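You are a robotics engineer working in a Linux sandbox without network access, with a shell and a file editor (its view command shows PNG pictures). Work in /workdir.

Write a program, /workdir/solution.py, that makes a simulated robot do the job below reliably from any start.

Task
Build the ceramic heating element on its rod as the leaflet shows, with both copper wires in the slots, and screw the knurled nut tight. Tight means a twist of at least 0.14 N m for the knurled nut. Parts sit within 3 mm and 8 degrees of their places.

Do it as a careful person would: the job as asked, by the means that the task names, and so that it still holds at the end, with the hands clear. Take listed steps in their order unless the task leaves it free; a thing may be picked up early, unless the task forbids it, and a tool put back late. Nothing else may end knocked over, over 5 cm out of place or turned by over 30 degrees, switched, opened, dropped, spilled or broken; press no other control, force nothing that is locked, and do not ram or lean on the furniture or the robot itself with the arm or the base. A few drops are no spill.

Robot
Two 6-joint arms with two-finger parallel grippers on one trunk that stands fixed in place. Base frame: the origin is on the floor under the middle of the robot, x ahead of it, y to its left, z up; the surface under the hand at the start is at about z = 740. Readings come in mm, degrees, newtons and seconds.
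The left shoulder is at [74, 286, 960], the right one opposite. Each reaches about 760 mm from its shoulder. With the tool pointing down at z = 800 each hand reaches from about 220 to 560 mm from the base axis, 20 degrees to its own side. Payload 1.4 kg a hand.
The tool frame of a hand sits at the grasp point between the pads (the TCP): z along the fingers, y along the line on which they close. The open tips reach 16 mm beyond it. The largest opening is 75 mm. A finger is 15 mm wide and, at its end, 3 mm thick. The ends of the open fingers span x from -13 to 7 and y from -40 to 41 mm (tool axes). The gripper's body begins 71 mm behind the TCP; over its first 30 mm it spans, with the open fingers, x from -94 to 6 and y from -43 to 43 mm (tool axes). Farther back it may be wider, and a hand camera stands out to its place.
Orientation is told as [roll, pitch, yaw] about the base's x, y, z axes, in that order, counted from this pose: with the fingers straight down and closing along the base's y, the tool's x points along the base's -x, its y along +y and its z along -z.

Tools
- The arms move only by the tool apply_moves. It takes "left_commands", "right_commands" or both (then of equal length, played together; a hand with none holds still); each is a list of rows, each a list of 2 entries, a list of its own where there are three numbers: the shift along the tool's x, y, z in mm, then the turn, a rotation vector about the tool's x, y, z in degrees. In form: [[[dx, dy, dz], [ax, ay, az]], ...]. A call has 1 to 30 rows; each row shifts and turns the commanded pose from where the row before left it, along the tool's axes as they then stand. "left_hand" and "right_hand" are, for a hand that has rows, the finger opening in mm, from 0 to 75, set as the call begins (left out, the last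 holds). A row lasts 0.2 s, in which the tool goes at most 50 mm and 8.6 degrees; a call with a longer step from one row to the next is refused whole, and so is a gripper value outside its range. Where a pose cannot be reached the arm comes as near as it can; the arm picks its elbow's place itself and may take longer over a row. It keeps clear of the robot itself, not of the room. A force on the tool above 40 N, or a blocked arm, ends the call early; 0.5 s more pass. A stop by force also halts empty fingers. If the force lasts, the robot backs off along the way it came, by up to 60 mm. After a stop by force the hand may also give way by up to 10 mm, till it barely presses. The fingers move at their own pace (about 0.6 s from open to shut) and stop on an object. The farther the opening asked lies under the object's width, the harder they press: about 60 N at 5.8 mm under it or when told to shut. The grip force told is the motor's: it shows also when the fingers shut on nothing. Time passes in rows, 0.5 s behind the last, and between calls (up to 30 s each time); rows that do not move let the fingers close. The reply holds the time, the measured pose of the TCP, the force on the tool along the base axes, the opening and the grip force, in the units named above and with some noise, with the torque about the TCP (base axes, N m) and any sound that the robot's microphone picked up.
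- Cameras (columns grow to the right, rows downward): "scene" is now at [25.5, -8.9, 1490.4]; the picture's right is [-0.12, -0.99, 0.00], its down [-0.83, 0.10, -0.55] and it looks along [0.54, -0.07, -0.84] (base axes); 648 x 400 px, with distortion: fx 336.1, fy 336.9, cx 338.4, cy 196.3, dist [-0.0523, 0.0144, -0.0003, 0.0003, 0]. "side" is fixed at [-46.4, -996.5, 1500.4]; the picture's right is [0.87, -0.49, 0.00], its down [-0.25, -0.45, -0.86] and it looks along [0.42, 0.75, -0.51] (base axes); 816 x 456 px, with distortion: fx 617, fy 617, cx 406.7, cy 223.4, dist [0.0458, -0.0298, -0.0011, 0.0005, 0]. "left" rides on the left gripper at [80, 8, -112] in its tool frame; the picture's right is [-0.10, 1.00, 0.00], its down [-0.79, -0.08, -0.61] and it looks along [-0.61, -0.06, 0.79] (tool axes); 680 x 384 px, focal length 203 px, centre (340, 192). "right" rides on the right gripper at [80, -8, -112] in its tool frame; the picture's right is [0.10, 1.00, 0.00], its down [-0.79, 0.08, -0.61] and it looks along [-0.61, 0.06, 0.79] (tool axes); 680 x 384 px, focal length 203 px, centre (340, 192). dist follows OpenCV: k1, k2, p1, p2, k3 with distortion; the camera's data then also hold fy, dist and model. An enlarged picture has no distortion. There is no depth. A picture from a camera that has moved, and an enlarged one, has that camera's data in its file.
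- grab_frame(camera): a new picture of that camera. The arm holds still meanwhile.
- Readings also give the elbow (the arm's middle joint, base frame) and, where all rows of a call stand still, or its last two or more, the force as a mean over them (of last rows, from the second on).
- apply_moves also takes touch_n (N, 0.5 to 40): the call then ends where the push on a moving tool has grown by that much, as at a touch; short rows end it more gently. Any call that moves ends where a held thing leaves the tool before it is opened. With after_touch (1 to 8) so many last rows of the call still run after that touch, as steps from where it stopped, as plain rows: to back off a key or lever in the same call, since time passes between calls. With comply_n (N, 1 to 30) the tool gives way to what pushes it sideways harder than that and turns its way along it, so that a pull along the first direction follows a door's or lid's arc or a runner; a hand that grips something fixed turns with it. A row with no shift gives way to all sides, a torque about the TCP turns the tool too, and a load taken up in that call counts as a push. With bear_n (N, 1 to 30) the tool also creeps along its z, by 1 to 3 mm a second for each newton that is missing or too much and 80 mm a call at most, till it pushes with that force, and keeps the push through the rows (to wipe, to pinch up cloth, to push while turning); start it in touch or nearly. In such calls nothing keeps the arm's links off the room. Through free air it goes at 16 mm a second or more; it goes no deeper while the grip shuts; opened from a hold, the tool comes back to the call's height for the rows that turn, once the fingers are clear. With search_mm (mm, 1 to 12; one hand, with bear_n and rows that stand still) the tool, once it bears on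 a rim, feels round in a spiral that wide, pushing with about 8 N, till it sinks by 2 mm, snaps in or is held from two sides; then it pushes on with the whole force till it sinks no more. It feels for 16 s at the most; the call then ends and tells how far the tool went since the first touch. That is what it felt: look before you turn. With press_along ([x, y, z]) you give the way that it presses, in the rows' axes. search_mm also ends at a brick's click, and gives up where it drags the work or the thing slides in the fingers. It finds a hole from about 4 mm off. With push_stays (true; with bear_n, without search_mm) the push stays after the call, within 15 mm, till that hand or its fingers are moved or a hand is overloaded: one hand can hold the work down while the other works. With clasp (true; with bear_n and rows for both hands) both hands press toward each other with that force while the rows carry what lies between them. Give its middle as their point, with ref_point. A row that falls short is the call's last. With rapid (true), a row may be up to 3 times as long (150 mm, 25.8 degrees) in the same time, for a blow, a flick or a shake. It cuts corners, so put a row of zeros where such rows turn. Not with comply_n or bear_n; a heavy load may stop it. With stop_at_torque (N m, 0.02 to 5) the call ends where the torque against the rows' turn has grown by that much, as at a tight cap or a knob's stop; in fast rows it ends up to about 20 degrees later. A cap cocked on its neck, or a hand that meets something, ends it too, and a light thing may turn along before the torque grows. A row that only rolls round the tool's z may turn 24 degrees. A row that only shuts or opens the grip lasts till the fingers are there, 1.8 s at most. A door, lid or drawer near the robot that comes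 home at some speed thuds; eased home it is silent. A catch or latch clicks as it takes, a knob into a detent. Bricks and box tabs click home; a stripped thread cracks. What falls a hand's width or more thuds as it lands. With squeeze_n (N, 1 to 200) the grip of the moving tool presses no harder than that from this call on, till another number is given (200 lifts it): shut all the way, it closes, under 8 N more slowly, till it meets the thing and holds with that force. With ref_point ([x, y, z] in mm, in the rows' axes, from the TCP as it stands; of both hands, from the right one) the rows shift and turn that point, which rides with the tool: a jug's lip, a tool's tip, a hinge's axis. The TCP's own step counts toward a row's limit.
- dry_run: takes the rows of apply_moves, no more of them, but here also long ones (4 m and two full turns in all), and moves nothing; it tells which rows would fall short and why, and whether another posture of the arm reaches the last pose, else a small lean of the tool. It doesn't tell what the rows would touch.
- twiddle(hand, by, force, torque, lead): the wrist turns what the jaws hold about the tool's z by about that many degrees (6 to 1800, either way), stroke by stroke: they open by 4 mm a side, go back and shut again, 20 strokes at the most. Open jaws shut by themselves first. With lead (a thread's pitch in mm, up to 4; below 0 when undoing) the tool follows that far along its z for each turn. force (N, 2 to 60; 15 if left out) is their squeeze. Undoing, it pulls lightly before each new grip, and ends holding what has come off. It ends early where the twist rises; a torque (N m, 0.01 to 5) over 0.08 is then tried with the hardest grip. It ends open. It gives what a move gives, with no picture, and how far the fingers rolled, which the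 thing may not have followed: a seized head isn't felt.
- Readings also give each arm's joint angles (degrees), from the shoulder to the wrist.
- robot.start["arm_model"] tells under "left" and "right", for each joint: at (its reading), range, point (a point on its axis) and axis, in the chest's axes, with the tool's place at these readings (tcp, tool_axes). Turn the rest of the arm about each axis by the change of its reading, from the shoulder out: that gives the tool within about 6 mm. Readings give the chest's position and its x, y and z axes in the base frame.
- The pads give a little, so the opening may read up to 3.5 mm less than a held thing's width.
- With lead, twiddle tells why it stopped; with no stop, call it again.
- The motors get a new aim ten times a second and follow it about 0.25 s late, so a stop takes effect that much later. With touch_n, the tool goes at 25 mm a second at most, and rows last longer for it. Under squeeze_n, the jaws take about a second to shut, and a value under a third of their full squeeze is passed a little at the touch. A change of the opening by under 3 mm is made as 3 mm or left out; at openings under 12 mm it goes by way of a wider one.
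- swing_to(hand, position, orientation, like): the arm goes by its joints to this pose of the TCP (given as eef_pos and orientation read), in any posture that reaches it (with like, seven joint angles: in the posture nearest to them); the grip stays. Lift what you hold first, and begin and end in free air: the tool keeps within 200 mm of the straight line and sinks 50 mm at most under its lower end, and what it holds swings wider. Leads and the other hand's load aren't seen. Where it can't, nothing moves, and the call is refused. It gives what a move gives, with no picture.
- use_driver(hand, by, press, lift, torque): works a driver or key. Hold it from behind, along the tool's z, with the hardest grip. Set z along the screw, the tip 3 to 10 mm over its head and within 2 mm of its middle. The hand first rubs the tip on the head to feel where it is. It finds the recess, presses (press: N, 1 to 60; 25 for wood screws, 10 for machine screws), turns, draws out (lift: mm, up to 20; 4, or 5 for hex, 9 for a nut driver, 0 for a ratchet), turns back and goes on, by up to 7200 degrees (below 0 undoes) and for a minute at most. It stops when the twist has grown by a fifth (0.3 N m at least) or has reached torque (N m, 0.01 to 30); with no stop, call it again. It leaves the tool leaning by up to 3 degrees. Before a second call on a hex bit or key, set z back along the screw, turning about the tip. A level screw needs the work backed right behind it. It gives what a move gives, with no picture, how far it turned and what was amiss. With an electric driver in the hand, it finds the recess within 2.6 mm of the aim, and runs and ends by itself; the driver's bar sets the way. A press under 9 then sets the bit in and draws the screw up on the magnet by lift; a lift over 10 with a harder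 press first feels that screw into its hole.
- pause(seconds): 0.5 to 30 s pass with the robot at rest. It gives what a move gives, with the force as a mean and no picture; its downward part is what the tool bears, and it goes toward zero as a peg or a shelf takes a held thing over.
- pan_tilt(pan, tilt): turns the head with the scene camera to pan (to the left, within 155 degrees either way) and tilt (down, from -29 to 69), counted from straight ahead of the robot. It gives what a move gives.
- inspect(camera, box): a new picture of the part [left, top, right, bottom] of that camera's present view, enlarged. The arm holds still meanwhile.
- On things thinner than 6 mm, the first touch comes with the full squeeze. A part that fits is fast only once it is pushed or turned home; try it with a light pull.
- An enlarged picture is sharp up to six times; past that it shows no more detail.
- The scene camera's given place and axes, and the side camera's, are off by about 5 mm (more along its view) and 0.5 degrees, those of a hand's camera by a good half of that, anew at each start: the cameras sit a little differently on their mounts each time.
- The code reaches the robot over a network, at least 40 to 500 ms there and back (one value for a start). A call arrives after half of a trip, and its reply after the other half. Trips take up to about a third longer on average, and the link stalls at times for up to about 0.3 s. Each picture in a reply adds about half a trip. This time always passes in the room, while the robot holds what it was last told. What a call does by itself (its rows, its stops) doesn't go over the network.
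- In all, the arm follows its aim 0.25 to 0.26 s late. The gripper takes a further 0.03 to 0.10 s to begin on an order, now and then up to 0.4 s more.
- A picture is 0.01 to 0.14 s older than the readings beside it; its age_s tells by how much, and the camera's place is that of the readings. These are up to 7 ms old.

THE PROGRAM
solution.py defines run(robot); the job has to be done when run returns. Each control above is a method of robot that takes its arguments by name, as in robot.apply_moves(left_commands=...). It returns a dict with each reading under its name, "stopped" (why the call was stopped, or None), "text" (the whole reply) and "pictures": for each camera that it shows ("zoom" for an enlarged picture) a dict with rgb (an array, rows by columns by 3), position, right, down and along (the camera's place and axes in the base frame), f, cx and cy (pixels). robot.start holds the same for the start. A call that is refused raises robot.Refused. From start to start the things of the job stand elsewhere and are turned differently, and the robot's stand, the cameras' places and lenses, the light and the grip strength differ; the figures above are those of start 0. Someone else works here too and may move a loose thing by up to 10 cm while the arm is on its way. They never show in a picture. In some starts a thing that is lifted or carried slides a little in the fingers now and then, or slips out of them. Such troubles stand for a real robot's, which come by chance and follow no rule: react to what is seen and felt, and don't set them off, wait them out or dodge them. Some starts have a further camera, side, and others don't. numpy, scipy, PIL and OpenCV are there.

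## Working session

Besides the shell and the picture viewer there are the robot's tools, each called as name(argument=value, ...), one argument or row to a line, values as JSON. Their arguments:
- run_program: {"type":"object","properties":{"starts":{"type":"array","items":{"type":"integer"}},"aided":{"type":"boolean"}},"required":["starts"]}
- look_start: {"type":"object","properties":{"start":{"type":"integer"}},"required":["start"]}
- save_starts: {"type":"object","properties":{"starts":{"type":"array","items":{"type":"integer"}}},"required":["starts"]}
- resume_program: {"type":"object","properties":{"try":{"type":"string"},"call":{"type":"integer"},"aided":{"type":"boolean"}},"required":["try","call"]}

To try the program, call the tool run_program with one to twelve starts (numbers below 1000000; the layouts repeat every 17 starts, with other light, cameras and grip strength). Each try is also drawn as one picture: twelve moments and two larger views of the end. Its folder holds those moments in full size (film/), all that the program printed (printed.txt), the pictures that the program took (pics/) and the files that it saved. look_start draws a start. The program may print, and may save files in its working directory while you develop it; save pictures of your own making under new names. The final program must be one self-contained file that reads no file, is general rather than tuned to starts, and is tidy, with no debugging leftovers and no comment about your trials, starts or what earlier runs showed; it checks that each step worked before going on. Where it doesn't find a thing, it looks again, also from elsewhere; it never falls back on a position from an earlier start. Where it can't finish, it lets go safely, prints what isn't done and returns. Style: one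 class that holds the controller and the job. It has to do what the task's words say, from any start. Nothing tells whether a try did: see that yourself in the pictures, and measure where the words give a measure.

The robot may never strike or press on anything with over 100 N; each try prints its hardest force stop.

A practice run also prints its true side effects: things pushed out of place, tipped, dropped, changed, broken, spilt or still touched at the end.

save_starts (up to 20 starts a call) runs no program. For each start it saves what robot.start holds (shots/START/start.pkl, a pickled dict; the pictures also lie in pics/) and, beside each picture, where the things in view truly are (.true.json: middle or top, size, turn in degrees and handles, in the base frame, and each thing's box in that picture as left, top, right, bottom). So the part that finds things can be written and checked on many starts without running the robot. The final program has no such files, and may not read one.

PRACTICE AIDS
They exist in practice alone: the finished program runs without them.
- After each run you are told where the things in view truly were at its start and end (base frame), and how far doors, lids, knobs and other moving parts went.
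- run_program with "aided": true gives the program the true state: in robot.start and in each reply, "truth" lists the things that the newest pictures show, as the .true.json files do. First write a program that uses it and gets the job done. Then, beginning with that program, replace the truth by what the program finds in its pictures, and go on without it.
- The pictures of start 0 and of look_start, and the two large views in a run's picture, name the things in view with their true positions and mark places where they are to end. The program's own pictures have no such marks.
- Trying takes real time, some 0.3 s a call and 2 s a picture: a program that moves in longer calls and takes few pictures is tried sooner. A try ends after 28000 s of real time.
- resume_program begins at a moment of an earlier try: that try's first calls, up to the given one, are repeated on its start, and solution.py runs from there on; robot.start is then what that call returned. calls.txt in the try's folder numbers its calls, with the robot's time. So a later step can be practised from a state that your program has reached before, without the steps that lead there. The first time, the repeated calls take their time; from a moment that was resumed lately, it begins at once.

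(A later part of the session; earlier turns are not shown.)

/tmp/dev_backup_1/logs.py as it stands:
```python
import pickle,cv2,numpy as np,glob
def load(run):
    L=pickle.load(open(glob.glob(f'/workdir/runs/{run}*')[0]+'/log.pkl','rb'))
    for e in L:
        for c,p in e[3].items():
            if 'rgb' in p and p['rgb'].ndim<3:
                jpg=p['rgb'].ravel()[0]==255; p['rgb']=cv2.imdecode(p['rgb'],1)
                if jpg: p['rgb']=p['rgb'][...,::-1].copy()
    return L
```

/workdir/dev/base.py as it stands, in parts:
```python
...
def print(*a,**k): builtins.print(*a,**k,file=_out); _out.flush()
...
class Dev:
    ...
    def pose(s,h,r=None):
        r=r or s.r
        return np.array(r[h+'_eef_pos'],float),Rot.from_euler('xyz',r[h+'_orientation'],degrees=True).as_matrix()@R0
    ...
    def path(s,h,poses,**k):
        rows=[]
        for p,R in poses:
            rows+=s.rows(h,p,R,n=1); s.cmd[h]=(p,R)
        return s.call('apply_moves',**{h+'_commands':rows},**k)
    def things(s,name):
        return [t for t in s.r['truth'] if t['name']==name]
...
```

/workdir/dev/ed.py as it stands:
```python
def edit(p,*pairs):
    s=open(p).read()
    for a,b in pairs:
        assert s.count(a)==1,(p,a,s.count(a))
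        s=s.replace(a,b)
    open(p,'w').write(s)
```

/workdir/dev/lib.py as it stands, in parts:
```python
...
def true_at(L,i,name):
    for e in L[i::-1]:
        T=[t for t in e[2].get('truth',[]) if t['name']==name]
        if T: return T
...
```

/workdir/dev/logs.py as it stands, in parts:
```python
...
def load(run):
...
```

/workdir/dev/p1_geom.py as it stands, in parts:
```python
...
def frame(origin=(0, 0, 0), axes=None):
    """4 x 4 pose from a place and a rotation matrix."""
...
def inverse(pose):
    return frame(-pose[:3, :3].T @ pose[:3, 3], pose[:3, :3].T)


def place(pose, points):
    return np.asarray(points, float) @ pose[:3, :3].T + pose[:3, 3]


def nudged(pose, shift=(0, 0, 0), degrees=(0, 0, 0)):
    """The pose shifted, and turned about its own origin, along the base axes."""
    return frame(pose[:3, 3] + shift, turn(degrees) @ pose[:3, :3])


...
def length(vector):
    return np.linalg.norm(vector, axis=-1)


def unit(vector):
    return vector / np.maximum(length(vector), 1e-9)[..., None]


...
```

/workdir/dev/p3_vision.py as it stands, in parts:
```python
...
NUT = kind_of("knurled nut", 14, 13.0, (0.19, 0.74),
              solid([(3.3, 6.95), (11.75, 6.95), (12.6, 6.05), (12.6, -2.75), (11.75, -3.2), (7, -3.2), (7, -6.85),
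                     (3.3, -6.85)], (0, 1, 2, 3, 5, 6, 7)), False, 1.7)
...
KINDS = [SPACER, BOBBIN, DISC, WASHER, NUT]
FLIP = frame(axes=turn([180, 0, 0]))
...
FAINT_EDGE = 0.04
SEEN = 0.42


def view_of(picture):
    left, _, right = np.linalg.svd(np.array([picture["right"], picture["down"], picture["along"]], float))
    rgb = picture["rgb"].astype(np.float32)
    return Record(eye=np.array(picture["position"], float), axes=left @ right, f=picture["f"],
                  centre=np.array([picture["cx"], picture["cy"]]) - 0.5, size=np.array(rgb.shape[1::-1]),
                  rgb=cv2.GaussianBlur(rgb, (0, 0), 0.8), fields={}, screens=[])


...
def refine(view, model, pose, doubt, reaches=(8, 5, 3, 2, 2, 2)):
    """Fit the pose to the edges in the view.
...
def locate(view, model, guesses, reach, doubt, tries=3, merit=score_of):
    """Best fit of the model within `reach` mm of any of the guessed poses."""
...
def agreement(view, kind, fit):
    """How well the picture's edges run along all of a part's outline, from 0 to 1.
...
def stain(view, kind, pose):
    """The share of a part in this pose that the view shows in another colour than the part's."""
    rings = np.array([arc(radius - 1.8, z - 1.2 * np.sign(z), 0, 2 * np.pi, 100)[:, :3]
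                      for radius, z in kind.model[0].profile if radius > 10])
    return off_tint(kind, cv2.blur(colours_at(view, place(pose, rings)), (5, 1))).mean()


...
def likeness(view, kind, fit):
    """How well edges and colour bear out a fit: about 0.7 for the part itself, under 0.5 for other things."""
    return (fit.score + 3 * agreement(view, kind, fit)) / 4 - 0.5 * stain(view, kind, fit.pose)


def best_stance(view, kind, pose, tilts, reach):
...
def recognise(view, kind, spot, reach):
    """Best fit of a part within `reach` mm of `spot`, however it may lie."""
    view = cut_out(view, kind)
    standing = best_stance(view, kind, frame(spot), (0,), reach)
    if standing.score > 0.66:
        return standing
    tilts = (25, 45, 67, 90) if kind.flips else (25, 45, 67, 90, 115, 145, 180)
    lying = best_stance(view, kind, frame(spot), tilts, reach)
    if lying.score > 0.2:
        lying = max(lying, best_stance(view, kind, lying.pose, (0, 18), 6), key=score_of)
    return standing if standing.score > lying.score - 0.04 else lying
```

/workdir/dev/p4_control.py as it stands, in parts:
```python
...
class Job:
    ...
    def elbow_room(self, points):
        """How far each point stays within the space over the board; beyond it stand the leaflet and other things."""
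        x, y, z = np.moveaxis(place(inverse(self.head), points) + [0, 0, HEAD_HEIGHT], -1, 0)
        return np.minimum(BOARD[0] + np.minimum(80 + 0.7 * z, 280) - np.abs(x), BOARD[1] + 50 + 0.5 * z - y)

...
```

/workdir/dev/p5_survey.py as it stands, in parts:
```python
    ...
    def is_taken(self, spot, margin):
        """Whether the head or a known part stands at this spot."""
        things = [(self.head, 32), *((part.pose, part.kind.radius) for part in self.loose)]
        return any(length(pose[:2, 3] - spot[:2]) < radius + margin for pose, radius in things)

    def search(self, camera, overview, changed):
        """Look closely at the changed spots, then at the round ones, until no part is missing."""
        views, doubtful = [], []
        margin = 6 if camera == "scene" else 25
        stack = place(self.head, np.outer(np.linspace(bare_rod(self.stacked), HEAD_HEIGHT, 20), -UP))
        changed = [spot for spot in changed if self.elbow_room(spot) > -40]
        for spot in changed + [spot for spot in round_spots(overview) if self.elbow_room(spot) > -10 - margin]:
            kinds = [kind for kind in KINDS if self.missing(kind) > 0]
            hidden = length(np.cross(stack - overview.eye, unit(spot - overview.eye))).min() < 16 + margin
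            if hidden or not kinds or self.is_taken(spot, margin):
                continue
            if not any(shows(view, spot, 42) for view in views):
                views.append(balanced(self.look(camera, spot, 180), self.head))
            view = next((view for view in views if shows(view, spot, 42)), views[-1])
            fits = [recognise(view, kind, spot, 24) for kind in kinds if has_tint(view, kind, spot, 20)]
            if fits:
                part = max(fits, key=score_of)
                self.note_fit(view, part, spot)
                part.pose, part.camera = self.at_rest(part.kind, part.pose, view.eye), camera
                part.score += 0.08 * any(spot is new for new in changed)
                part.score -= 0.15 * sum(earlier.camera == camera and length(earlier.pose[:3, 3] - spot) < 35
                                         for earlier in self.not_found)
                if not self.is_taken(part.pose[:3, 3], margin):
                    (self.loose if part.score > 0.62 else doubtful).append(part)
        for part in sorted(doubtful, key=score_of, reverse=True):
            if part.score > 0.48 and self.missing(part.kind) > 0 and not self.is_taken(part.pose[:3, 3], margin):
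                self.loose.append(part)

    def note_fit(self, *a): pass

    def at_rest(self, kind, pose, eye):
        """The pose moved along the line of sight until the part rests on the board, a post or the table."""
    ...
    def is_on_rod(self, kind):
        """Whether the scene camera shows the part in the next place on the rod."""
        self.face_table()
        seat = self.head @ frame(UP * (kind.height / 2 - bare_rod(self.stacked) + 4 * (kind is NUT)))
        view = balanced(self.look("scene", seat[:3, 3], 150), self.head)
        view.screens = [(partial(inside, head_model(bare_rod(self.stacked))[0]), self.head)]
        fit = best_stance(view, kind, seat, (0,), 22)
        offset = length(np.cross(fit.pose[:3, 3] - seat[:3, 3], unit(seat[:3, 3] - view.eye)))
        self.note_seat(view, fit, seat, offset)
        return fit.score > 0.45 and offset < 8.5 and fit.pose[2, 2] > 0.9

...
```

```bash
cd /workdir && cat dev/t26.py; echo ------; cat dev/t51.py; echo -----; cat dev/logs.py; echo ----; cat dev/t11.py; echo ---; cat dev/ed.py mos.py; ls runs | tr '\n' ' '; df -h . | tail -1
```

```text
import sys,time; sys.path.insert(0,'dev')
from fake import *
class T(Job):
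    def park(s,h): pass
    def travel(s,*a): raise RuntimeError('missing')
    def note_fit(s,view,part,spot):
        if V: print('    ',part.kind.name,spot,round(part.score,2),round(stain(view,part.kind,part.pose),2),round(angle(part.pose[:3,2],UP)))
        s.pics.append(part)
V=len(sys.argv)>1
for n in map(int,sys.argv[1:]) if V else STARTS:
    f=Fake(n); s=T(f); s.pics=[]; t=time.time()
    s.find_head()
    try: s.survey(SPACER)
    except RuntimeError as e: print(e)
    y0=[t for t in f.truth if t['name']=='end disc'][0]['centre'][1]+210
    print(n,'head',s.head[:3,3]-[520,y0,914],round(heading(s.head[:3,0]),1),'pics',f.n,'fits',len(s.pics),round(time.time()-t,1),'s')
    for t in sorted(f.truth,key=lambda t:t['name']):
        K=[k for k in KINDS if k.name==t['name']]
        if not K: continue
        P=[p for p in s.loose if p.kind is K[0] and length(p.pose[:3,3]-t['centre'])<30]
        if not P: print('   MISSING',t['name'],t['centre'],t['tilt']); continue
        p=P[0]; print('  ',t['name'][-6:],(p.pose[:3,3]-t['centre']).round(),round(p.score,2),'tilt',round(angle(p.pose[:3,2],UP)),t['tilt'],'yaw',round(wrapped(heading(p.pose[:3,0])-t['yaw'],180)) if K[0].slots else '',end=';')
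    print('false',[(p.kind.name[-4:],round(float(p.score),2)) for p in s.pics if p.score>.38 and min(length(p.pose[:3,3]-t['centre']) for t in f.truth if t['name']==p.kind.name)>25])
------
import sys; sys.path.insert(0,'dev')
from lib import *
import pickle,random,time
S=pickle.load(open(sys.argv[1],'rb')); random.seed(1); random.shuffle(S); out=[]; crops=[]; neg={k.name:0 for k in KINDS}; seen=[]
for s in S:
    p=dict(s['pic']); p['rgb']=cv2.imdecode(p['rgb'],1); v=balanced(view_of(p),s['head'])
    for k in KINDS:
        T=[t for t in s['near'] if t['name']==k.name]
        if T:
            key=(s['run'],k.name,tuple(T[0]['centre']))
            if T[0]['centre'][2]>780 or key in seen or length(np.cross(np.array(T[0]['centre'])+s['head'][:3,3]*[1,0,0]-[520,0,0]-v.eye,unit(s['spot']-v.eye)))>15: continue
            seen.append(key)
            if not has_tint(v,k,s['spot'],20): print('NO TINT',key); continue
        elif neg[k.name]>=(40 if k is WASHER else 22) or not has_tint(v,k,s['spot'],20): continue
        else: neg[k.name]+=1
        r=recognise(v,k,s['spot'],24); v0=v; v=cut_out(v,k); f=refine(v,k.model,r.pose,(1,1),(2,))
        out.append((k.name,bool(T),round(r.score,2),round(f.score,2),round(sweep(v,k.model,r.pose,0,1).score,2),round(agreement(v,k,r),2),round(stain(v,k,r.pose),2),round(angle(r.pose[:3,2],UP)),T and T[0]['tilt'],T and k.slots and round(wrapped(heading(r.pose[:3,0])-T[0]['yaw'],180)),s['run'],s['z'],[t['name'][-4:] for t in s['near']]))
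        c=project(v,r.pose[:3,3]); g=lambda im:cv2.resize(cv2.getRectSubPix(im,(130,130),tuple(map(float,c))),(195,195),interpolation=cv2.INTER_CUBIC); crops.append(np.hstack([g(overlay(v)),g(overlay(v0,(k.model,r.pose)))])); v=v0
pickle.dump([o+(c,) for o,c in zip(out,crops)],open(sys.argv[1]+'.out','wb'))
-----
import pickle,cv2,numpy as np,glob
def load(run):
    L=pickle.load(open(sorted(glob.glob(f'/workdir/runs/{run}*'))[0]+'/log.pkl','rb'))
    for e in L:
        for c,p in e[3].items():
            if 'rgb' in p and p['rgb'].ndim<3:
                jpg=p['rgb'].ravel()[0]==255; p['rgb']=cv2.imdecode(p['rgb'],1)
                if jpg: p['rgb']=p['rgb'][...,::-1].copy()
    return L
----
import sys,time; sys.path.insert(0,'dev')
from lib import *
import json
AX={}
for n in (17,26,27,28,32,33):
    pass
class T(Job):
    def can_reach(s,*a): return True
from fake import Fake
LAY={17:0,26:9,27:10,28:11,32:15,33:16}
for n in range(17):
    st=pickle.load(open(f'shots/{n}/start.pkl','rb')); K={k.name:k for k in KINDS}
    src=[k for k,v in LAY.items() if v==n]
    if src:
        s=T(Fake(src[0])); s.park=lambda h:0; s.find_head(); s.survey(SPACER)
    else:
        s=T(Record(start=st)); tr={}
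        for c in ('scene','left','right','side'):
            try: J=json.load(open(f'shots/{n}/pics/000_{c}.true.json'))
            except Exception: continue
            for t in (J if isinstance(J,list) else J.get('things',[])): tr[(t['name'],tuple(t['centre']))]=t
        y0=[t['centre'][1]+{'end disc':210,'thick washer':110,'element head':0}[t['name']] for t in tr.values() if t['name'] in('end disc','thick washer','element head')][0]
        s.head=frame([520,y0,914],turn([0,0,-90])); s.loose=[Record(kind=K[t['name']],pose=frame(t['centre'],turn([0,0,t['yaw']]))) for t in tr.values() if t['name'] in K]
        s.posts=[p.pose[:3,3] for p in s.loose if p.kind in(DISC,WASHER)] if 0 else [np.array([550,y0-210,767.]),np.array([460,y0-110,763.])]
    print(n,end=': '); t0=time.time()
    for k in ORDER:
        try:
            p=s.choose_plan(k); print(k.name[-4:],p.hand[0],'' if p.direct else 'REGRASP',round(heading(p.tool[:3,2])),round(angle(p.tool[:3,2],-UP)),'c%.1f'%p.cost,end=' | ')
            s.loose=[q for q in s.loose if q is not p.part]
        except RuntimeError as e: print('**',e,len([q for q in s.loose if q.kind is k]),end=' | ')
        s.stacked+=1
    print(round(time.time()-t0))
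---
def edit(p,*pairs):
    s=open(p).read()
    for a,b in pairs:
        assert s.count(a)==1,(p,a,s.count(a))
        s=s.replace(a,b)
    open(p,'w').write(s)
import sys,cv2,numpy as np
def mosaic(files,out,cols=2,scale=1.0,gamma=1.0):
    ims=[cv2.imread(f) if isinstance(f,str) else f for f in files]
    if gamma!=1: ims=[(255*(i/255.)**gamma).astype(np.uint8) for i in ims]
    h=max(i.shape[0] for i in ims); w=max(i.shape[1] for i in ims)
    ims=[cv2.copyMakeBorder(i,0,h-i.shape[0],0,w-i.shape[1],cv2.BORDER_CONSTANT) for i in ims]
    for f,i in zip(files,ims):
        if isinstance(f,str): cv2.putText(i,f.split('/')[-1][:-4],(3,14),0,0.5,(0,255,255),1)
    while len(ims)%cols: ims.append(np.zeros_like(ims[0]))
    m=np.vstack([np.hstack(ims[i:i+cols]) for i in range(0,len(ims),cols)])
    if scale!=1: m=cv2.resize(m,None,fx=scale,fy=scale,interpolation=cv2.INTER_CUBIC if scale>1 else cv2.INTER_AREA)
    cv2.imwrite(out,m)
if __name__=='__main__':
    mosaic(sys.argv[5:],sys.argv[1],int(sys.argv[2]),float(sys.argv[3]),float(sys.argv[4]))
002_start5 003_start5 005_start0 005_start10 005_start11 005_start16 005_start9 006_start5 007_start5 008_start5 009_start5 010_start12 010_start5 011_start5 012_start1 012_start12 012_start8 013_start1 013_start8 014_start1 014_start12 014_start3 014_start8 015_start1 016_start1 017_start1 018_start1 019_start17 019_start18 019_start22 019_start26 019_start27 019_start28 019_start32 019_start33 020_start17 021_start0 021_start1 021_start16 021_start5 022_start0 022_start16 022_start36 022_start37 022_start38 022_start40 022_start41 022_start42 022_start46 022_start47 025_start0 025_start16 025_start2 025_start3 025_start4 025_start6 025_start7 025_start9 026_start0 026_start10 026_start11 026_start12 026_start13 026_start14 026_start15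 026_start3 026_start7 026_start8 026_start9 /dev/vda        252G  3.0G   79G   4% /
```

```bash
cd /workdir && python3 - <<'E'
import sys; sys.path.insert(0,'dev')
from ed import edit
edit('dev/p3_vision.py',
('''    """How well edges and colour bear out a fit: about 0.7 for the part itself, under 0.5 for other things."""
    return (fit.score + 3 * agreement(view, kind, fit)) / 4 - 0.5 * stain(view, kind, fit.pose)
''','''    """How well edges and colour bear out a fit: about 0.7 for the part itself, under 0.5 for other things."""
    knurl = 0.12 * (kind is NUT)  # it frays the nut's outline
    return (fit.score + 3 * agreement(view, kind, fit)) / 4 + knurl - 0.5 * stain(view, kind, fit.pose)
'''),
('SEEN = 0.42\n','SEEN = 0.42\nSURE = 0.66\n'),
('standing.score > 0.66','standing.score > SURE'))
edit('dev/p5_survey.py',
('things = [(self.head, 32),','things = [(self.head, 22),'),
('''            if fits:
                part = max(fits, key=score_of)
                self.note_fit(view, part, spot)
                part.pose, part.camera = self.at_rest(part.kind, part.pose, view.eye), camera
                part.score += 0.08 * any(spot is new for new in changed)
                part.score -= 0.15 * sum(earlier.camera == camera and length(earlier.pose[:3, 3] - spot) < 35
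                                         for earlier in self.not_found)
                if not self.is_taken(part.pose[:3, 3], margin):
                    (self.loose if part.score > 0.62 else doubtful).append(part)
        for part in sorted(doubtful, key=score_of, reverse=True):
            if part.score > 0.48 and''','''            if not fits:
                continue
            part = max(fits, key=score_of)
            self.note_fit(view, part, spot)
            part.pose, part.camera = self.at_rest(part.kind, part.pose, view.eye), camera
            middle = part.pose[:3, 3]
            if self.is_taken(middle, margin) or self.elbow_room(middle) < -15:
                continue
            part.score -= 0.15 * sum(earlier.camera == camera and length(earlier.pose[:3, 3] - middle) < 30
                                     for earlier in self.not_found)
            (self.loose if part.score > SURE else doubtful).append(part)
            part.score += 0.15 * any(length(np.cross(new - view.eye, unit(middle - view.eye))) < 10 for new in changed)
        for part in sorted(doubtful, key=score_of, reverse=True):
            if part.score > 0.48 and'''))
E
cat > dev/t53.py <<'E'
import sys,re; sys.path.insert(0,'dev')
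from lib import *
import glob
K={k.name:k for k in KINDS}
for d in sorted(glob.glob('runs/'+sys.argv[1]+'_*')):
    try: L=pickle.load(open(d+'/log.pkl','rb'))
    except Exception: continue
    st=pickle.load(open(sorted(glob.glob(d+'/state_*.pkl'))[0],'rb')); stacked=0; out=[]
    for line in open(d+'/out.txt'):
        m=re.match(r'\[(\d+) \d+s\] STEP (\d+)',line)
        if m: stacked=min(int(m[2]),6)
        m=re.match(r'\[(\d+) \d+s\] SEAT (\w+ \w+) (\S+) off (\S+)',line)
        if not m: continue
        i=int(m[1]); kind=K[m[2]]; p=dict(L[i][3]['zoom']); p['rgb']=cv2.imdecode(p['rgb'],1)[...,::-1].copy()
        class T(Job):
            def __init__(s): pass
            def face_table(s): pass
            def look(s,*a): return view_of(p)
            def note_seat(s,view,fit,seat,offset): s.r=(fit.score,offset,fit.pose[2,2])
        s=T(); s.head=st['head']; s.stacked=stacked; ok=s.is_on_rod(kind)
        z=[789,814,842,870,890,898,908][stacked]
        tr=any(abs(t['centre'][2]-z)<9 for t in L[i][2].get('truth',[]) if t['name']==kind.name)
        out.append(f"{kind.name[-4:]} {'T' if tr else 'F'} {s.r[0]:.2f}/{s.r[1]:.1f}"+(' up%.2f'%s.r[2] if s.r[2]<.97 else '')+(' ***' if ok!=tr else ''))
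    print(d[5:],' | '.join(out))
E
(python3 dev/t53.py 025 > /tmp/a.txt & python3 dev/t53.py 026 > /tmp/b.txt; wait; cat /tmp/a.txt /tmp/b.txt)
```

```text
025_start0 acer T 0.35/2.9 *** | bbin T 0.54/2.3 | bbin T 0.54/1.5 | bbin F 0.42/16.2 | bbin F 0.42/16.2 | bbin F 0.42/16.2 | bbin F 0.42/16.2 | bbin F 0.42/16.2 | bbin F 0.43/16.2 | bbin F 0.42/16.2 | bbin F 0.42/16.2 | bbin F 0.42/16.2
025_start16 acer F -0.08/7.2 | acer F -0.06/7.4 | acer T 0.53/2.6 | bbin T 0.55/3.0 | bbin F 0.32/13.1 | bbin T 0.50/2.6 | bbin F 0.35/15.2 | bbin T 0.63/1.9 | disc T 0.48/1.9 | sher F -0.28/13.2 | sher T 0.60/2.4 |  nut T 0.78/3.8 |  nut T 0.76/1.7
025_start2 acer T 0.47/2.6 | bbin T 0.62/2.0 | bbin T 0.57/2.4 | bbin T 0.66/2.4 | disc T 0.55/3.2 | sher T 0.64/3.4 |  nut T 0.82/4.6 |  nut T 0.80/1.0
025_start3 acer T 0.54/2.0 | bbin F 0.21/15.2 | bbin T 0.59/1.5 | bbin T 0.55/1.6 | bbin T 0.65/1.6 | disc T 0.59/0.8 | sher F -0.35/13.6 | sher F -0.35/13.7 up0.97 | sher F -0.35/13.4 | sher F -0.33/13.0 | sher F -0.33/13.5 | sher F -0.36/13.7 | sher F -0.36/13.7 | sher F -0.09/27.1 | sher F -0.32/13.2
025_start4 acer T 0.52/2.2 | bbin T 0.57/1.9 | bbin T 0.52/1.7 | bbin T 0.61/2.0 | disc T 0.54/2.1 | sher T 0.60/2.1 |  nut T 0.72/3.8 |  nut T 0.71/1.3
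025_start6 acer T 0.53/3.2 | bbin T 0.59/3.4 | bbin T 0.51/3.3 | bbin F 0.48/14.3 | bbin T 0.67/3.1 | disc T 0.52/3.8 | sher T 0.63/4.0 |  nut T 0.78/4.6 |  nut T 0.75/1.4
025_start7 acer T 0.47/2.1 | bbin T 0.48/1.3
025_start9 acer T 0.51/3.5 | bbin T 0.55/3.2 | bbin T 0.48/2.8 | bbin F 0.41/14.5 | bbin F 0.41/14.4 | bbin T 0.58/3.7 | disc F 0.06/4.5 up-1.00 | disc F 0.06/4.5 up-1.00 | disc F 0.06/4.5 up-1.00 | disc F 0.06/4.5 up-1.00 | disc F 0.05/4.5 up-1.00 | disc F 0.05/4.5 up-1.00 | disc F 0.06/4.5 up-1.00 | disc F 0.06/4.5 up-1.00 | disc F 0.06/4.5 up-1.00
026_start0 acer F -0.18/18.0 | acer F -0.16/19.7 | acer F -0.08/9.5 up0.95 | acer T 0.50/0.7 | bbin T 0.57/1.3 | bbin T 0.56/0.4 | bbin F 0.44/17.5 | bbin T 0.66/0.9 | disc T 0.56/1.2 | sher F -0.34/15.3 | sher F -0.36/13.3 | sher F -0.34/13.7 | sher F -0.34/15.4 | sher F -0.36/13.7 | sher F -0.37/13.4 | sher F -0.34/13.6 | sher F -0.35/13.7 | sher F -0.36/13.6
026_start10 acer T 0.41/2.1 *** | bbin T 0.57/0.9 | bbin T 0.51/0.9 | bbin F 0.43/16.9 | bbin T 0.63/0.7 | disc T 0.60/1.4 | sher F -0.23/4.0 | sher F -0.23/3.9 | sher F -0.21/4.2 | sher F -0.23/3.9 | sher F -0.32/12.5 | sher F -0.22/3.7 | sher F -0.24/4.0 | sher F -0.23/3.9 | sher F -0.24/3.8
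026_start11 acer T 0.42/2.1 *** | bbin T 0.52/1.4 | bbin T 0.48/1.9 | bbin T 0.56/2.0 | disc T 0.43/2.1 *** | sher T 0.60/2.3 |  nut T 0.71/4.2 |  nut T 0.69/0.6
026_start12 acer T 0.49/3.3 | bbin T 0.51/4.0 | bbin T 0.45/3.6 *** | bbin F 0.46/14.2 | bbin T 0.58/3.9 | disc T 0.47/3.6 | sher T 0.64/4.4 |  nut F -0.08/7.7 |  nut F -0.08/7.6 |  nut T 0.68/5.7 up-1.00 *** |  nut T 0.62/3.1 up-1.00 *** |  nut T 0.61/3.1 up-1.00 *** |  nut T 0.60/2.6 up-1.00 *** |  nut T 0.58/2.6 up-1.00 *** |  nut T 0.60/2.8 up-1.00 ***
026_start13 acer T 0.38/1.0 *** | bbin F 0.12/15.6 | bbin T 0.44/0.4 *** | bbin T 0.48/1.1 | bbin F 0.27/18.3 | bbin T 0.53/0.8 | disc T 0.53/1.2 | sher F -0.18/3.8 up0.95 | sher F -0.22/4.0 up0.95 | sher F -0.18/1.8 | sher F -0.24/4.1 | sher F -0.16/4.1 | sher F -0.17/3.9 up0.95 | sher F -0.14/4.3 | sher F -0.33/13.9 | sher F -0.30/13.9
026_start14 acer T 0.49/1.3 | bbin T 0.54/1.0 | bbin T 0.50/1.3 | bbin F 0.39/16.7 | bbin T 0.63/0.5 | disc T 0.56/0.6 | sher F -0.19/3.0 | sher F -0.16/7.6 | sher F -0.39/13.3 | sher F -0.09/19.7 | sher F -0.16/2.8 | sher F -0.16/2.9 | sher F -0.11/7.1 | sher F -0.17/2.7 up0.94 | sher F -0.17/2.9
026_start15 acer T 0.49/3.1 | bbin T 0.58/2.3 | bbin T 0.54/1.7 | bbin T 0.62/2.0 | disc T 0.54/1.3 | sher F -0.03/21.3 | sher F -0.02/21.1 up0.96 | sher F -0.04/21.0 up0.96 | sher F -0.02/21.2 | sher F -0.06/21.1 up0.97 | sher F -0.02/21.2 | sher F -0.02/21.1 up0.96 | sher F -0.02/21.1 up0.96 | sher F -0.01/21.0 up0.96
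026_start3 acer T 0.54/2.6 | bbin T 0.59/2.3 | bbin T 0.52/2.2 | bbin T 0.64/2.1 | disc T 0.57/1.7 | sher T 0.72/2.5 |  nut T 0.74/3.3 |  nut T 0.72/1.0
026_start7 acer T 0.47/2.8 | bbin T 0.51/2.4 | bbin F 0.36/13.4 | bbin T 0.44/2.1 *** | bbin T 0.55/2.2 | disc T 0.51/3.3 | sher F -0.11/12.6 | sher T 0.59/4.4 |  nut T 0.74/4.9 |  nut T 0.74/2.5
026_start8 acer T 0.53/3.4 | bbin T 0.59/3.4 | bbin T 0.52/2.9 | bbin T 0.62/3.0 | disc T 0.56/2.9 | sher T 0.65/3.3 |  nut T 0.76/5.1 |  nut T 0.73/1.6
026_start9 acer T 0.48/3.4 | bbin F 0.18/13.4 | bbin T 0.55/3.0 | bbin T 0.48/2.5 | bbin F 0.39/14.4 | bbin F 0.39/14.5 | bbin T 0.57/3.2 | disc T 0.54/3.4 | sher T 0.58/4.0 |  nut F -0.09/8.0 |  nut F -0.09/7.6 |  nut F -0.09/7.6 |  nut F -0.08/7.6 |  nut T 0.80/5.6 |  nut T 0.79/1.7
```

```bash
cd /workdir && python3 - <<'E'
import sys; sys.path.insert(0,'dev')
from ed import edit
edit('dev/p5_survey.py',('return fit.score > 0.45 and offset < 8.5 and fit.pose[2, 2] > 0.9','return fit.score > 0.27 and offset < 8.5 and abs(fit.pose[2, 2]) > 0.9'))
E
grep -n "sight . d nut\|PLAN kn\|Setback\|SET DOWN\|SEAT kn\|ENTER kn" runs/026_start12/out.txt | head -30 | sed 's/  */ /g' | cut -c1-200; echo; grep -n "sight . d nut\|PLAN kn\|Setback\|SET DOWN\|SEAT kn\|ENTER kn" runs/026_start9/out.txt | head -48 | sed 's/  */ /g' | cut -c1-200
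```

```text
84:Setback: the wound bobbin is not where it was
156:[252 459s] PLAN knurled nut [ 447. -133. 759.] left direct yaw -7 lean 46 cost 0.5 [ 5. 0. 13.] 1.0
168:Setback: stopped in row 6 (left hand): the held thing left the tool; the commanded pose is now the measured one
169:[275 512s] SEAT knurled nut 0.06 off 7.7 [-5.7 -1. -5. -3.2 5.9 -0. ] [(408, -113, 759, 124, 180)] [(520, 100, 833, -90, 0)]
173:[282 512s] PLAN knurled nut [ 406. -109. 762.] left direct yaw -21 lean 34 cost 0.4 [ 4. -0. 11.] 1.1
175:Setback: the knurled nut is not where it was
176:[289 530s] SEAT knurled nut 0.05 off 7.6 [-5.7 -0.8 -4.9 -2.5 5.7 0.1] [(408, -113, 759, 124, 180)] [(520, 100, 833, -90, 0)]
180:[296 530s] PLAN knurled nut [ 409. -110. 759.] right REGRASP yaw 23 lean 50 cost 28.0 [ 4. 0. 13.] 7.3
182:[311 543s] PLAN knurled nut [ 410. -107. 759.] right direct yaw -37 lean 50 cost 4.2 [ 4. 0. 11.] 4.1
201:[346 628s] ENTER knurled nut True [ -1.6 -2.8 -12.5]
203:[350 636s] SEAT knurled nut 0.74 off 3.4 [ 2.7 0.3 2.1 -0.1 -0.5 -0. ] [(520, 100, 914, -177, 180)] [(520, 100, 833, -91, 0)]
311:Setback: the knurled nut is not where it was
312:[882 1305s] SEAT knurled nut 0.71 off 1.8 [ 0.9 -1.6 -0. 0.4 0.4 -0.1] [(521, 98, 908, 62, 180)] [(521, 98, 833, -90, 0)]
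314:Setback: the right hand fell short
315:[888 1319s] SEAT knurled nut 0.7 off 1.8 [ 0.8 -1.7 0.1 -0.1 0.1 -0.1] [(521, 98, 908, 62, 180)] [(521, 98, 833, -90, 0)]
336:Setback: the knurled nut is not where it was
337:[970 1432s] SEAT knurled nut 0.68 off 1.5 [ 0.2 -1.5 0. -0. 0.3 -0.1] [(521, 99, 908, -124, 180)] [(521, 99, 833, -91, 0)]
339:Setback: the right hand fell short
340:[976 1446s] SEAT knurled nut 0.67 off 1.4 [ 0.3 -1.4 -0.1 0.4 0.3 -0.1] [(521, 99, 908, -124, 180)] [(521, 99, 833, -91, 0)]
352:[997 1488s] SEAT knurled nut 0.71 off 1.5 [ 0.4 -1.4 -0.1 0.7 0.3 -0.1] [(521, 99, 908, -124, 180)] [(521, 99, 833, -91, 0)]

40:Setback: the wound bobbin is not where it was
98:Setback: the wound bobbin is out of reach
112:[165 289s] SET DOWN
184:[279 469s] PLAN knurled nut [ 451. -236. 753.] right direct yaw -9 lean 24 cost 1.2 [ 5. 0. 13.] 1.2
197:Setback: stopped in row 14 (right hand): the held thing left the tool; the commanded pose is now the measured one
198:[324 596s] SEAT knurled nut 0.06 off 8.0 [-6.2 -0.3 -5.1 -1.5 6.5 -0. ] [(511, 10, 764, -70, 90)] [(520, 50, 833, -90, 0)]
206:[367 612s] PLAN knurled nut [475. -17. 765.] right REGRASP yaw 99 lean 46 cost 9.6 [ 3. -0. 13.] 2.0
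217:[407 736s] SET DOWN
220:Setback: stopped in row 16 (right hand): the held thing left the tool; the commanded pose is now the measured one
221:[413 748s] SEAT knurled nut 0.06 off 7.7 [-5.8 1.3 -4.8 2.9 5.6 0. ] [(570, -120, 759, -49, 180)] [(520, 51, 833, -90, 0)]
225:[419 748s] PLAN knurled nut [ 556. -127. 759.] right direct yaw 73 lean 46 cost 0.5 [ 5. 0. 13.] 1.2
227:[422 756s] PLAN knurled nut [ 545. -118. 759.] left REGRASP yaw -27 lean 50 cost 29.7 [ 4. 0. 13.] 2.9
233:[436 793s] SET DOWN
235:[448 811s] SEAT knurled nut 0.06 off 7.6 [-5.8 1.2 -4.8 2.3 5.8 0.1] [(480, 277, 764, -4, 90)] [(520, 51, 833, -90, 0)]
239:[455 811s] PLAN knurled nut [471. 266. 765.] left REGRASP yaw 87 lean 46 cost 9.8 [ 3. 0. 13.] 3.4
245:[466 837s] SET DOWN
247:[477 852s] SEAT knurled nut 0.06 off 7.6 [-5.8 1.2 -4.8 2.9 5.7 0.1] [(484, 275, 759, -49, 0)] [(520, 51, 833, -90, 0)]
251:[485 852s] PLAN knurled nut [476. 265. 759.] left direct yaw -21 lean 46 cost 0.5 [ 5. 0. 13.] 0.8
268:[512 907s] ENTER knurled nut True [ 1.4 -0.6 -8. ]
270:[516 913s] SEAT knurled nut 0.81 off 5.6 [ 4.2 1.9 3.2 -0.8 1. 0.1] [(520, 50, 914, -87, 0)] [(520, 50, 833, -90, 0)]
373:[734 1237s] SEAT knurled nut 0.8 off 1.8 [ 1.3 1. 0.7 -0.9 1.6 0. ] [(520, 50, 908, -28, 0)] [(520, 50, 833, -91, 0)]
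```

```bash
cd /workdir && sed -n 173,202p runs/026_start12/out.txt | sed 's/  */ /g' | cut -c1-190
cat > dev/t54.py <<'E'
# flip margins of nut/disc in hand views
import sys,re; sys.path.insert(0,'dev')
from lib import *
import glob
K={k.name[-6:].strip():k for k in KINDS}
rows=[]
for d in sorted(glob.glob('runs/'+sys.argv[1]+'*')):
    try: L=pickle.load(open(d+'/log.pkl','rb'))
    except Exception: continue
    st=pickle.load(open(sorted(glob.glob(d+'/state_*.pkl'))[0],'rb')); out=[]
    for line in open(d+'/out.txt'):
        m=re.match(r'\[(\d+) \d+s\] sight (\w) (.{6}) (\d+) sc (\S+) .*grip \[(.*?)\] gap',line)
        if not m or m[3].strip() not in ('ed nut','d disc') or m[4] in ('12','24'): continue
        i=int(m[1]); kind=K[m[3].strip()]; hand='left' if m[2]=='l' else 'right'
        p=dict(L[i][3]['zoom']); p['rgb']=cv2.imdecode(p['rgb'],1)[...,::-1].copy(); v=view_of(p)
        tool=frame(v.eye,v.axes.T)@inverse(st['mounts'][hand]); T=true_at(L,i,kind.name)[0]
        if 25<T['tilt']<155: continue
        c=place(tool,list(map(float,m[6].split())))
        res=[]
        for flipped in (0,1):
            g=frame(c)@(FLIP if flipped else np.eye(4))
            f=locate(v,kind.model,[nudged(g,degrees=tool[:3,1]*a) for a in (-8,0,8)],6,(6,6,4),6); f=refine(v,kind.model,f.pose,(5,4,3),(3,2,2))
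            res.append((f.score,agreement(v,kind,f)))
        t=int(T['tilt']>90)
        rows.append((d[5:],i,kind.name[-4:],int(m[4]),t,*res[t],*res[1-t]))
pickle.dump(rows,open('/tmp/flip'+sys.argv[1]+'.pkl','wb'))
E
(python3 dev/t54.py 025 & python3 dev/t54.py 026; wait); python3 - <<'E'
import pickle,numpy as np
R=pickle.load(open('/tmp/flip025.pkl','rb'))+pickle.load(open('/tmp/flip026.pkl','rb'))
for k in ('disc',' nut'):
  for reach in (30,6,8):
    for t in (0,1):
        S=[r for r in R if r[2]==k and r[3]==reach and r[4]==t]
        if S: print(k,reach,'flipped' if t else 'up',' '.join('%.2f/%.2f'%(r[5]-r[7],r[6]-r[8]) for r in S))
E
```

```text
[282 512s] PLAN knurled nut [ 406. -109. 762.] left direct yaw -21 lean 34 cost 0.4 [ 4. -0. 11.] 1.1
[284 521s] sight l ed nut 30 sc 0.38 ag 0.32 [ 8.8 -15.7 -20.9 -1.3 2.3 0.5] grip [ 34. -10.8 76.8] gap 45.5 [(408, -113, 759, 124, 180)]
Setback: the knurled nut is not where it was
[289 530s] SEAT knurled nut 0.05 off 7.6 [-5.7 -0.8 -4.9 -2.5 5.7 0.1] [(408, -113, 759, 124, 180)] [(520, 100, 833, -90, 0)]
[289 530s] STEP 6 2
[295 530s] found knurled nut 0.84 [ 416. -112. 745.] tilt 179 [(408, -113, 759, 124, 180)]
[295 530s] SURVEY [(' nut', 409, -110, 759)]
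[296 530s] PLAN knurled nut [ 409. -110. 759.] right REGRASP yaw 23 lean 50 cost 28.0 [ 4. 0. 13.] 7.3
[298 543s] sight r ed nut 30 sc 0.60 ag 0.53 [ 0.6 2.9 -9.1 38.9 173.5 -0. ] grip [49. 3.8 49.7] gap 47.1 [(408, -113, 759, 124, 180)]
[311 543s] PLAN knurled nut [ 410. -107. 759.] right direct yaw -37 lean 50 cost 4.2 [ 4. 0. 11.] 4.1
[313 551s] sight r ed nut 30 sc 0.63 ag 0.52 [ -1.1 2.3 -10.2 -1.1 -0. -0. ] grip [52.8 3.3 46.4] gap 47.1 [(408, -113, 759, 124, 180)]
[316 557s] sight r ed nut 6 sc 0.51 ag 0.45 [-0.6 0.7 0.8 0.1 0.3 -0. ] grip [16.7 2.4 16. ] gap 47.1 [(408, -113, 759, 124, 180)]
[319 568s] settle 3 True [ 1.6 -0.1 1.7 -0.1 -0.6 -0.2]
[320 568s] sight r ed nut 6 sc 0.52 ag 0.40 [-0.3 0.7 0.1 0.2 0.1 -0. ] grip [ 7.2 -0.8 10.6] gap 47.1 [(408, -113, 759, 124, 180)]
[322 576s] settle 2 True [ 1. -0.3 1.5 -0.3 -0.5 0.2]
[323 576s] sight r ed nut 6 sc 0.52 ag 0.42 [-0. 0.5 -0.4 0. -0.3 0. ] grip [ 6.7 -0.2 11.2] gap 47.1 [(408, -113, 759, 124, 180)]
[326 581s] sight r ed nut 8 sc 0.46 ag 0.32 [ 2.6 2.1 0.2 0.1 -0.9 0. ] grip [ 5.9 3.1 11.7] gap 23.1 [(405, -115, 803, 144, 179)]
[328 586s] sight r ed nut 8 sc 0.49 ag 0.32 [ 0.1 0.4 -0.1 -0. -0. 0. ] grip [ 5.7 3.1 12.1] gap 23.1 [(516, 102, 960, -108, 177)]
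[329 586s] rod fit 0.63 [ 3.1 -5. -0.7 1.2 -2.7 -8.9]
[333 600s] settle 3 True [ 0.4 0. -2.7 -0. 0.3 -0.1]
[334 600s] sight r ed nut 8 sc 0.48 ag 0.30 [ 0. 0.3 -0. 0.2 0. 0. ] grip [ 5.5 3.2 12.3] gap 23.1 [(521, 98, 933, -116, 179)]
[335 600s] rod fit 0.54 [ 0.8 -3.4 0.1 0.6 -2.6 -10.8]
[336 600s] rod fit 0.7 [ 1.5 -3.8 -0.2 0.5 -2.6 -11. ]
[336 600s] tip moved [ 0.7 -0.4 -0.3] az 61 err(fwd,left,up) [ 1.4 -0. -4.1] (520, 100, 833, -90, 0)
[341 621s] settle 5 True [ 0.8 0.1 -2.7 -0.1 0.2 -0.2]
[343 623s] sight r ed nut 8 sc 0.50 ag 0.31 [ 0.1 0.3 -0. -0.1 0. -0. ] grip [ 5.4 3.2 12.5] gap 23.1 [(520, 99, 920, -118, 179)]
[344 626s] twist load -60
[346 628s] sight r ed nut 8 sc 0.47 ag 0.28 [ 0.1 -0.4 -0. -0.7 0.3 -0. ] grip [ 5.3 2.9 12.6] gap 23.1 [(520, 98, 914, -177, 180)]
[346 628s] ENTER knurled nut True [ -1.6 -2.8 -12.5]
[348 631s] ALIGN right [-0.8 1.9 0.1] [ 2.1 1.7 -7. ]
disc 30 up 0.18/0.43 0.18/0.39 0.20/0.43 0.20/0.34 0.23/0.46 0.22/0.37 0.13/0.22 0.18/0.25 0.07/0.41 0.12/0.51 0.19/0.37 0.14/0.23 0.18/0.26 0.04/0.42 0.23/0.38 0.14/0.30 0.20/0.31 0.21/0.37 0.16/0.23 0.16/0.25 0.17/0.37 0.17/0.30 0.17/0.31 0.25/0.44 0.24/0.34
disc 6 up 0.23/0.38 0.17/0.47 0.38/0.45 0.40/0.42 0.36/0.45 0.33/0.35 0.45/0.48 0.27/0.50 0.23/0.41 -0.01/-0.03 0.03/-0.06 0.01/-0.05 0.03/0.04 0.29/0.50 0.30/0.51 0.28/0.46 0.28/0.48 0.19/0.30 0.28/0.48 0.25/0.39 0.27/0.44 0.25/0.46 0.17/0.36 0.20/0.36 0.18/0.36 0.21/0.44 0.28/0.57 0.28/0.53 0.29/0.53 0.30/0.57 0.27/0.46 0.29/0.45 0.29/0.49 0.29/0.50 0.20/0.32 0.24/0.45 0.24/0.46 0.26/0.48 0.26/0.41 0.17/0.30 0.20/0.38 0.18/0.36 0.21/0.38 0.30/0.53 0.31/0.44 0.29/0.45 0.28/0.48 0.32/0.52 0.38/0.44 0.29/0.35 0.27/0.33 0.37/0.50 0.40/0.41 0.37/0.51 0.35/0.36 0.29/0.44 0.35/0.46 0.30/0.48 0.27/0.44 0.32/0.46 0.45/0.60 0.32/0.39 0.33/0.37 0.22/0.34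 0.29/0.34
disc 8 up 0.22/0.32 0.31/0.45 0.28/0.49 0.31/0.44 0.39/0.43 0.37/0.28 0.38/0.33 0.31/0.36 0.39/0.39 0.34/0.28 0.35/0.35 0.39/0.35 0.38/0.40 0.25/0.33 0.35/0.44 0.34/0.39 0.31/0.38 0.01/-0.07 0.33/0.46 0.38/0.43 0.35/0.45 0.30/0.38 0.31/0.34 0.30/0.40 0.33/0.54 0.40/0.38 0.31/0.40 0.41/0.52 0.34/0.36 0.43/0.44 0.36/0.37 0.45/0.50 0.36/0.44 0.14/0.07 0.36/0.33 0.42/0.45 0.40/0.46 0.33/0.38 0.34/0.47 0.32/0.46 0.34/0.43 0.35/0.33 0.37/0.40 0.34/0.35 0.40/0.40 0.33/0.38 0.35/0.34 0.43/0.40 0.33/0.28 0.28/0.32 0.36/0.43 0.32/0.33 0.39/0.37 0.34/0.26 0.37/0.40 0.43/0.42 0.42/0.41 0.36/0.38 0.39/0.48 0.37/0.33 0.36/0.43 0.36/0.43 0.36/0.45 0.38/0.37 0.36/0.39 0.39/0.42
 nut 30 up 0.30/0.46 0.18/0.39 0.22/0.40 0.29/0.43 0.23/0.41 0.19/0.37 0.27/0.42 0.28/0.44 0.29/0.45
 nut 30 flipped -0.12/0.12 -0.03/0.20 -0.04/0.27 -0.01/0.17 0.05/0.23
 nut 6 up 0.40/0.46 0.39/0.42 0.26/0.36 0.21/0.36 0.34/0.43 0.39/0.50 0.42/0.54 0.36/0.46 0.41/0.48 0.22/0.49 0.30/0.47 0.26/0.45 0.34/0.36 0.31/0.41 0.43/0.48 0.36/0.38 0.29/0.35 0.41/0.50 0.34/0.48 0.39/0.44 0.36/0.48
 nut 6 flipped 0.02/0.18 0.02/0.18 -0.01/0.22 0.05/0.27 0.05/0.25
 nut 8 up 0.27/0.36 0.32/0.44 0.29/0.38 0.29/0.35 0.26/0.38 0.29/0.29 0.28/0.37 0.32/0.43 0.32/0.41 0.24/0.46 0.28/0.40 0.29/0.42 0.26/0.42 0.26/0.43 0.08/0.15 0.28/0.24 0.29/0.27 0.28/0.27 0.36/0.44 0.32/0.37 0.27/0.26 0.30/0.30 0.36/0.37 0.38/0.43 0.25/0.34 0.26/0.47 0.32/0.45 0.29/0.51 0.31/0.39 0.36/0.49 0.29/0.39 0.29/0.36 0.32/0.39 0.30/0.38 0.28/0.36 0.31/0.35 0.31/0.35 0.32/0.39 0.33/0.42 0.35/0.44 0.35/0.45 0.32/0.46 0.36/0.50 0.42/0.50 0.37/0.55
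 nut 8 flipped 0.04/0.21 0.03/0.25 0.11/0.23 0.04/0.23 0.04/0.29 -0.01/0.30
```

```bash
cd /workdir && for d in runs/021_start1 runs/021_start5 runs/025_start{16,2,4,6} runs/026_start{3,7,8,9,11,12}; do echo -n "$d: "; grep -E "  nut \[" $d/out.txt | sed 's/.*gap \([^ ]*\).*/\1/' | tr '\n' ' ' | cut -c1-330; echo; grep TWIST $d/out.txt | sed 's/.*TWIST \([^ ]*\).*/\1/' | tr '\n' ' '; echo; done
```

```text
runs/021_start1: 6.83 6.26 6.3 5.88 6.5 5.59 6.23 5.31 5.92 5.06 5.68 4.85 5.38 4.61 5.19 4.25 4.45 4.06 4.06 3.83 4.5 3.45 4.24 3.3 3.97 3.13 3.67 2.87 3.5 2.53 3.24 2.65 2.3 2.18 2.24 1.91 1.96 1.7 1.76 1.36 1.4 1.16 1.42 0.91 1.31 0.61 0.75 0.47 0.51 

0.45 
runs/021_start5: 6.67 6.55 6.24 6.5 5.95 6.28 5.76 6.03 5.62 5.85 5.24 5.61 4.78 5.39 4.8 5.1 4.49 4.83 4.21 4.78 3.9 4.37 3.7 4.13 3.4 3.86 3.16 3.52 2.79 3.17 2.65 3.06 2.49 2.7 2.19 2.44 1.74 2.21 1.62 1.95 1.43 1.64 1.05 1.44 0.84 1.08 0.59 0.94 0.75 

0.05 0.02 0.35 
runs/025_start16: 6.38 6.15 6.33 6.0 5.95 5.72 5.46 5.43 5.24 5.29 5.01 5.0 4.7 4.52 4.56 4.44 4.2 4.22 3.72 4.07 3.67 4.41 3.48 3.35 3.7 3.87 3.09 2.72 2.72 2.71 2.46 2.46 2.84 2.13 2.57 1.9 2.5 1.82 2.12 1.47 1.75 1.2 1.73 1.1 1.19 0.88 0.84 0.52 0.61 

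0.07 0.29 
runs/025_start2: 6.49 6.58 6.38 6.2 6.31 5.9 6.02 5.66 5.72 5.4 5.4 5.18 5.08 4.84 4.86 4.64 4.55 4.34 4.16 3.9 3.96 3.86 3.92 3.36 3.65 3.29 3.2 3.11 3.06 2.8 2.72 2.24 2.42 2.25 2.16 1.92 2.07 1.65 1.8 1.46 1.55 1.23 1.1 1.0 0.88 0.62 0.64 0.56 0.87 

0.01 0.1 0.44 
runs/025_start4: 6.35 7.05 6.26 6.88 6.02 6.52 5.63 6.02 5.31 6.19 5.13 5.81 4.9 5.63 4.75 5.52 4.52 5.17 4.05 4.79 4.01 4.56 3.76 4.31 3.2 4.07 3.11 3.85 2.7 3.57 2.64 3.44 2.42 3.06 2.03 2.98 1.9 2.56 1.81 2.39 1.18 2.07 1.05 1.82 0.82 1.63 0.57 1.38 0.98 

0.03 0.04 0.03 0.57 
runs/025_start6: 6.03 6.23 6.94 6.07 6.55 5.88 6.15 5.48 5.42 5.16 5.15 4.85 4.88 4.6 4.75 4.38 4.73 4.66 4.28 3.89 4.02 3.7 3.71 3.47 3.41 3.21 3.52 2.96 3.31 2.61 2.65 2.35 2.53 2.08 2.3 1.89 2.02 1.7 1.81 1.41 1.46 1.52 1.2 1.01 1.07 0.83 0.6 0.41 0.58 

0.04 0.14 0.46 
runs/026_start3: 6.59 6.01 6.55 5.78 6.23 5.41 6.12 5.32 5.87 5.03 5.36 4.77 5.15 4.5 4.89 4.32 4.64 4.63 4.45 3.91 4.11 3.52 3.71 3.44 3.55 3.09 3.53 2.85 3.06 2.57 2.97 2.3 2.49 2.09 2.35 1.84 1.92 1.51 1.64 1.28 1.29 1.09 1.17 0.79 1.04 0.65 0.61 0.47 0.33 0.14 0.3 

0.04 0.04 0.26 0.34 
runs/026_start7: 6.65 5.89 6.14 5.57 5.75 5.38 5.58 5.11 5.76 4.96 5.44 4.6 4.82 4.35 4.87 4.07 4.44 3.66 3.89 3.68 3.81 3.3 3.61 3.1 3.31 2.88 3.27 2.58 3.08 2.33 2.85 2.15 2.83 1.81 2.33 1.64 2.17 1.46 1.85 1.08 1.67 0.86 1.41 0.72 1.04 0.38 0.88 0.15 0.42 

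0.1 0.54 
runs/026_start8: 6.14 6.41 5.99 6.18 5.7 6.1 5.43 5.72 5.24 5.49 5.07 5.17 4.59 4.82 4.31 4.67 4.15 4.54 3.81 4.31 3.64 3.95 3.44 3.68 3.08 3.6 2.86 3.21 2.67 3.05 2.32 2.83 2.08 2.59 1.84 2.14 1.57 2.03 1.37 1.46 1.12 1.47 0.84 1.28 0.48 1.13 0.27 0.87 0.88 

0.06 0.05 0.04 0.38 
runs/026_start9: 6.03 6.07 5.77 6.34 5.58 5.96 5.35 5.76 4.88 5.51 4.64 4.96 4.4 4.59 4.1 4.28 4.15 4.01 3.77 4.03 3.33 3.75 3.36 3.37 2.93 3.12 2.68 2.96 2.39 2.81 2.3 2.42 2.0 2.24 1.66 1.98 1.46 1.68 1.22 1.42 0.92 1.15 0.72 0.8 0.45 0.59 0.05 

0.04 0.07 0.35 
runs/026_start11: 5.95 5.89 5.82 5.79 5.62 5.44 5.49 5.2 5.21 4.95 4.78 4.67 4.6 4.48 4.33 4.15 3.99 3.8 3.83 3.57 3.98 3.56 3.63 3.2 3.33 2.89 2.95 2.74 2.92 2.43 2.68 2.34 2.42 1.94 2.21 1.8 1.69 1.45 1.61 1.11 1.14 0.93 0.68 0.72 0.69 0.34 0.24 0.19 0.38 

0.04 0.06 0.13 0.46 
runs/026_start12: 2.47 2.47 2.08 2.09 1.94 1.77 1.79 1.67 1.09 1.4 1.09 0.92 1.0 0.86 0.52 0.53 0.24 0.49 -0.04 0.5 -0.29 -0.17 -0.46 -0.34 -0.77 -0.68 -1.1 -0.86 -1.39 -1.16 -1.59 -1.39 -1.98 -1.69 -2.04 -1.96 -2.42 -2.23 -2.58 -2.56 -2.93 -2.7 -3.18 -2.92 -2.79 -3.19 -3.05 -3.5 4.81 -3.19 -3.14 -3.19 

0.01 0.04 0.02 0.01 0.01 0.03 0.04 0.02 0.03 0.02 0.03 0.04 0.02 0.01 0.03 0.03 0.01 0.05 0.22 0.42 0.36 
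```

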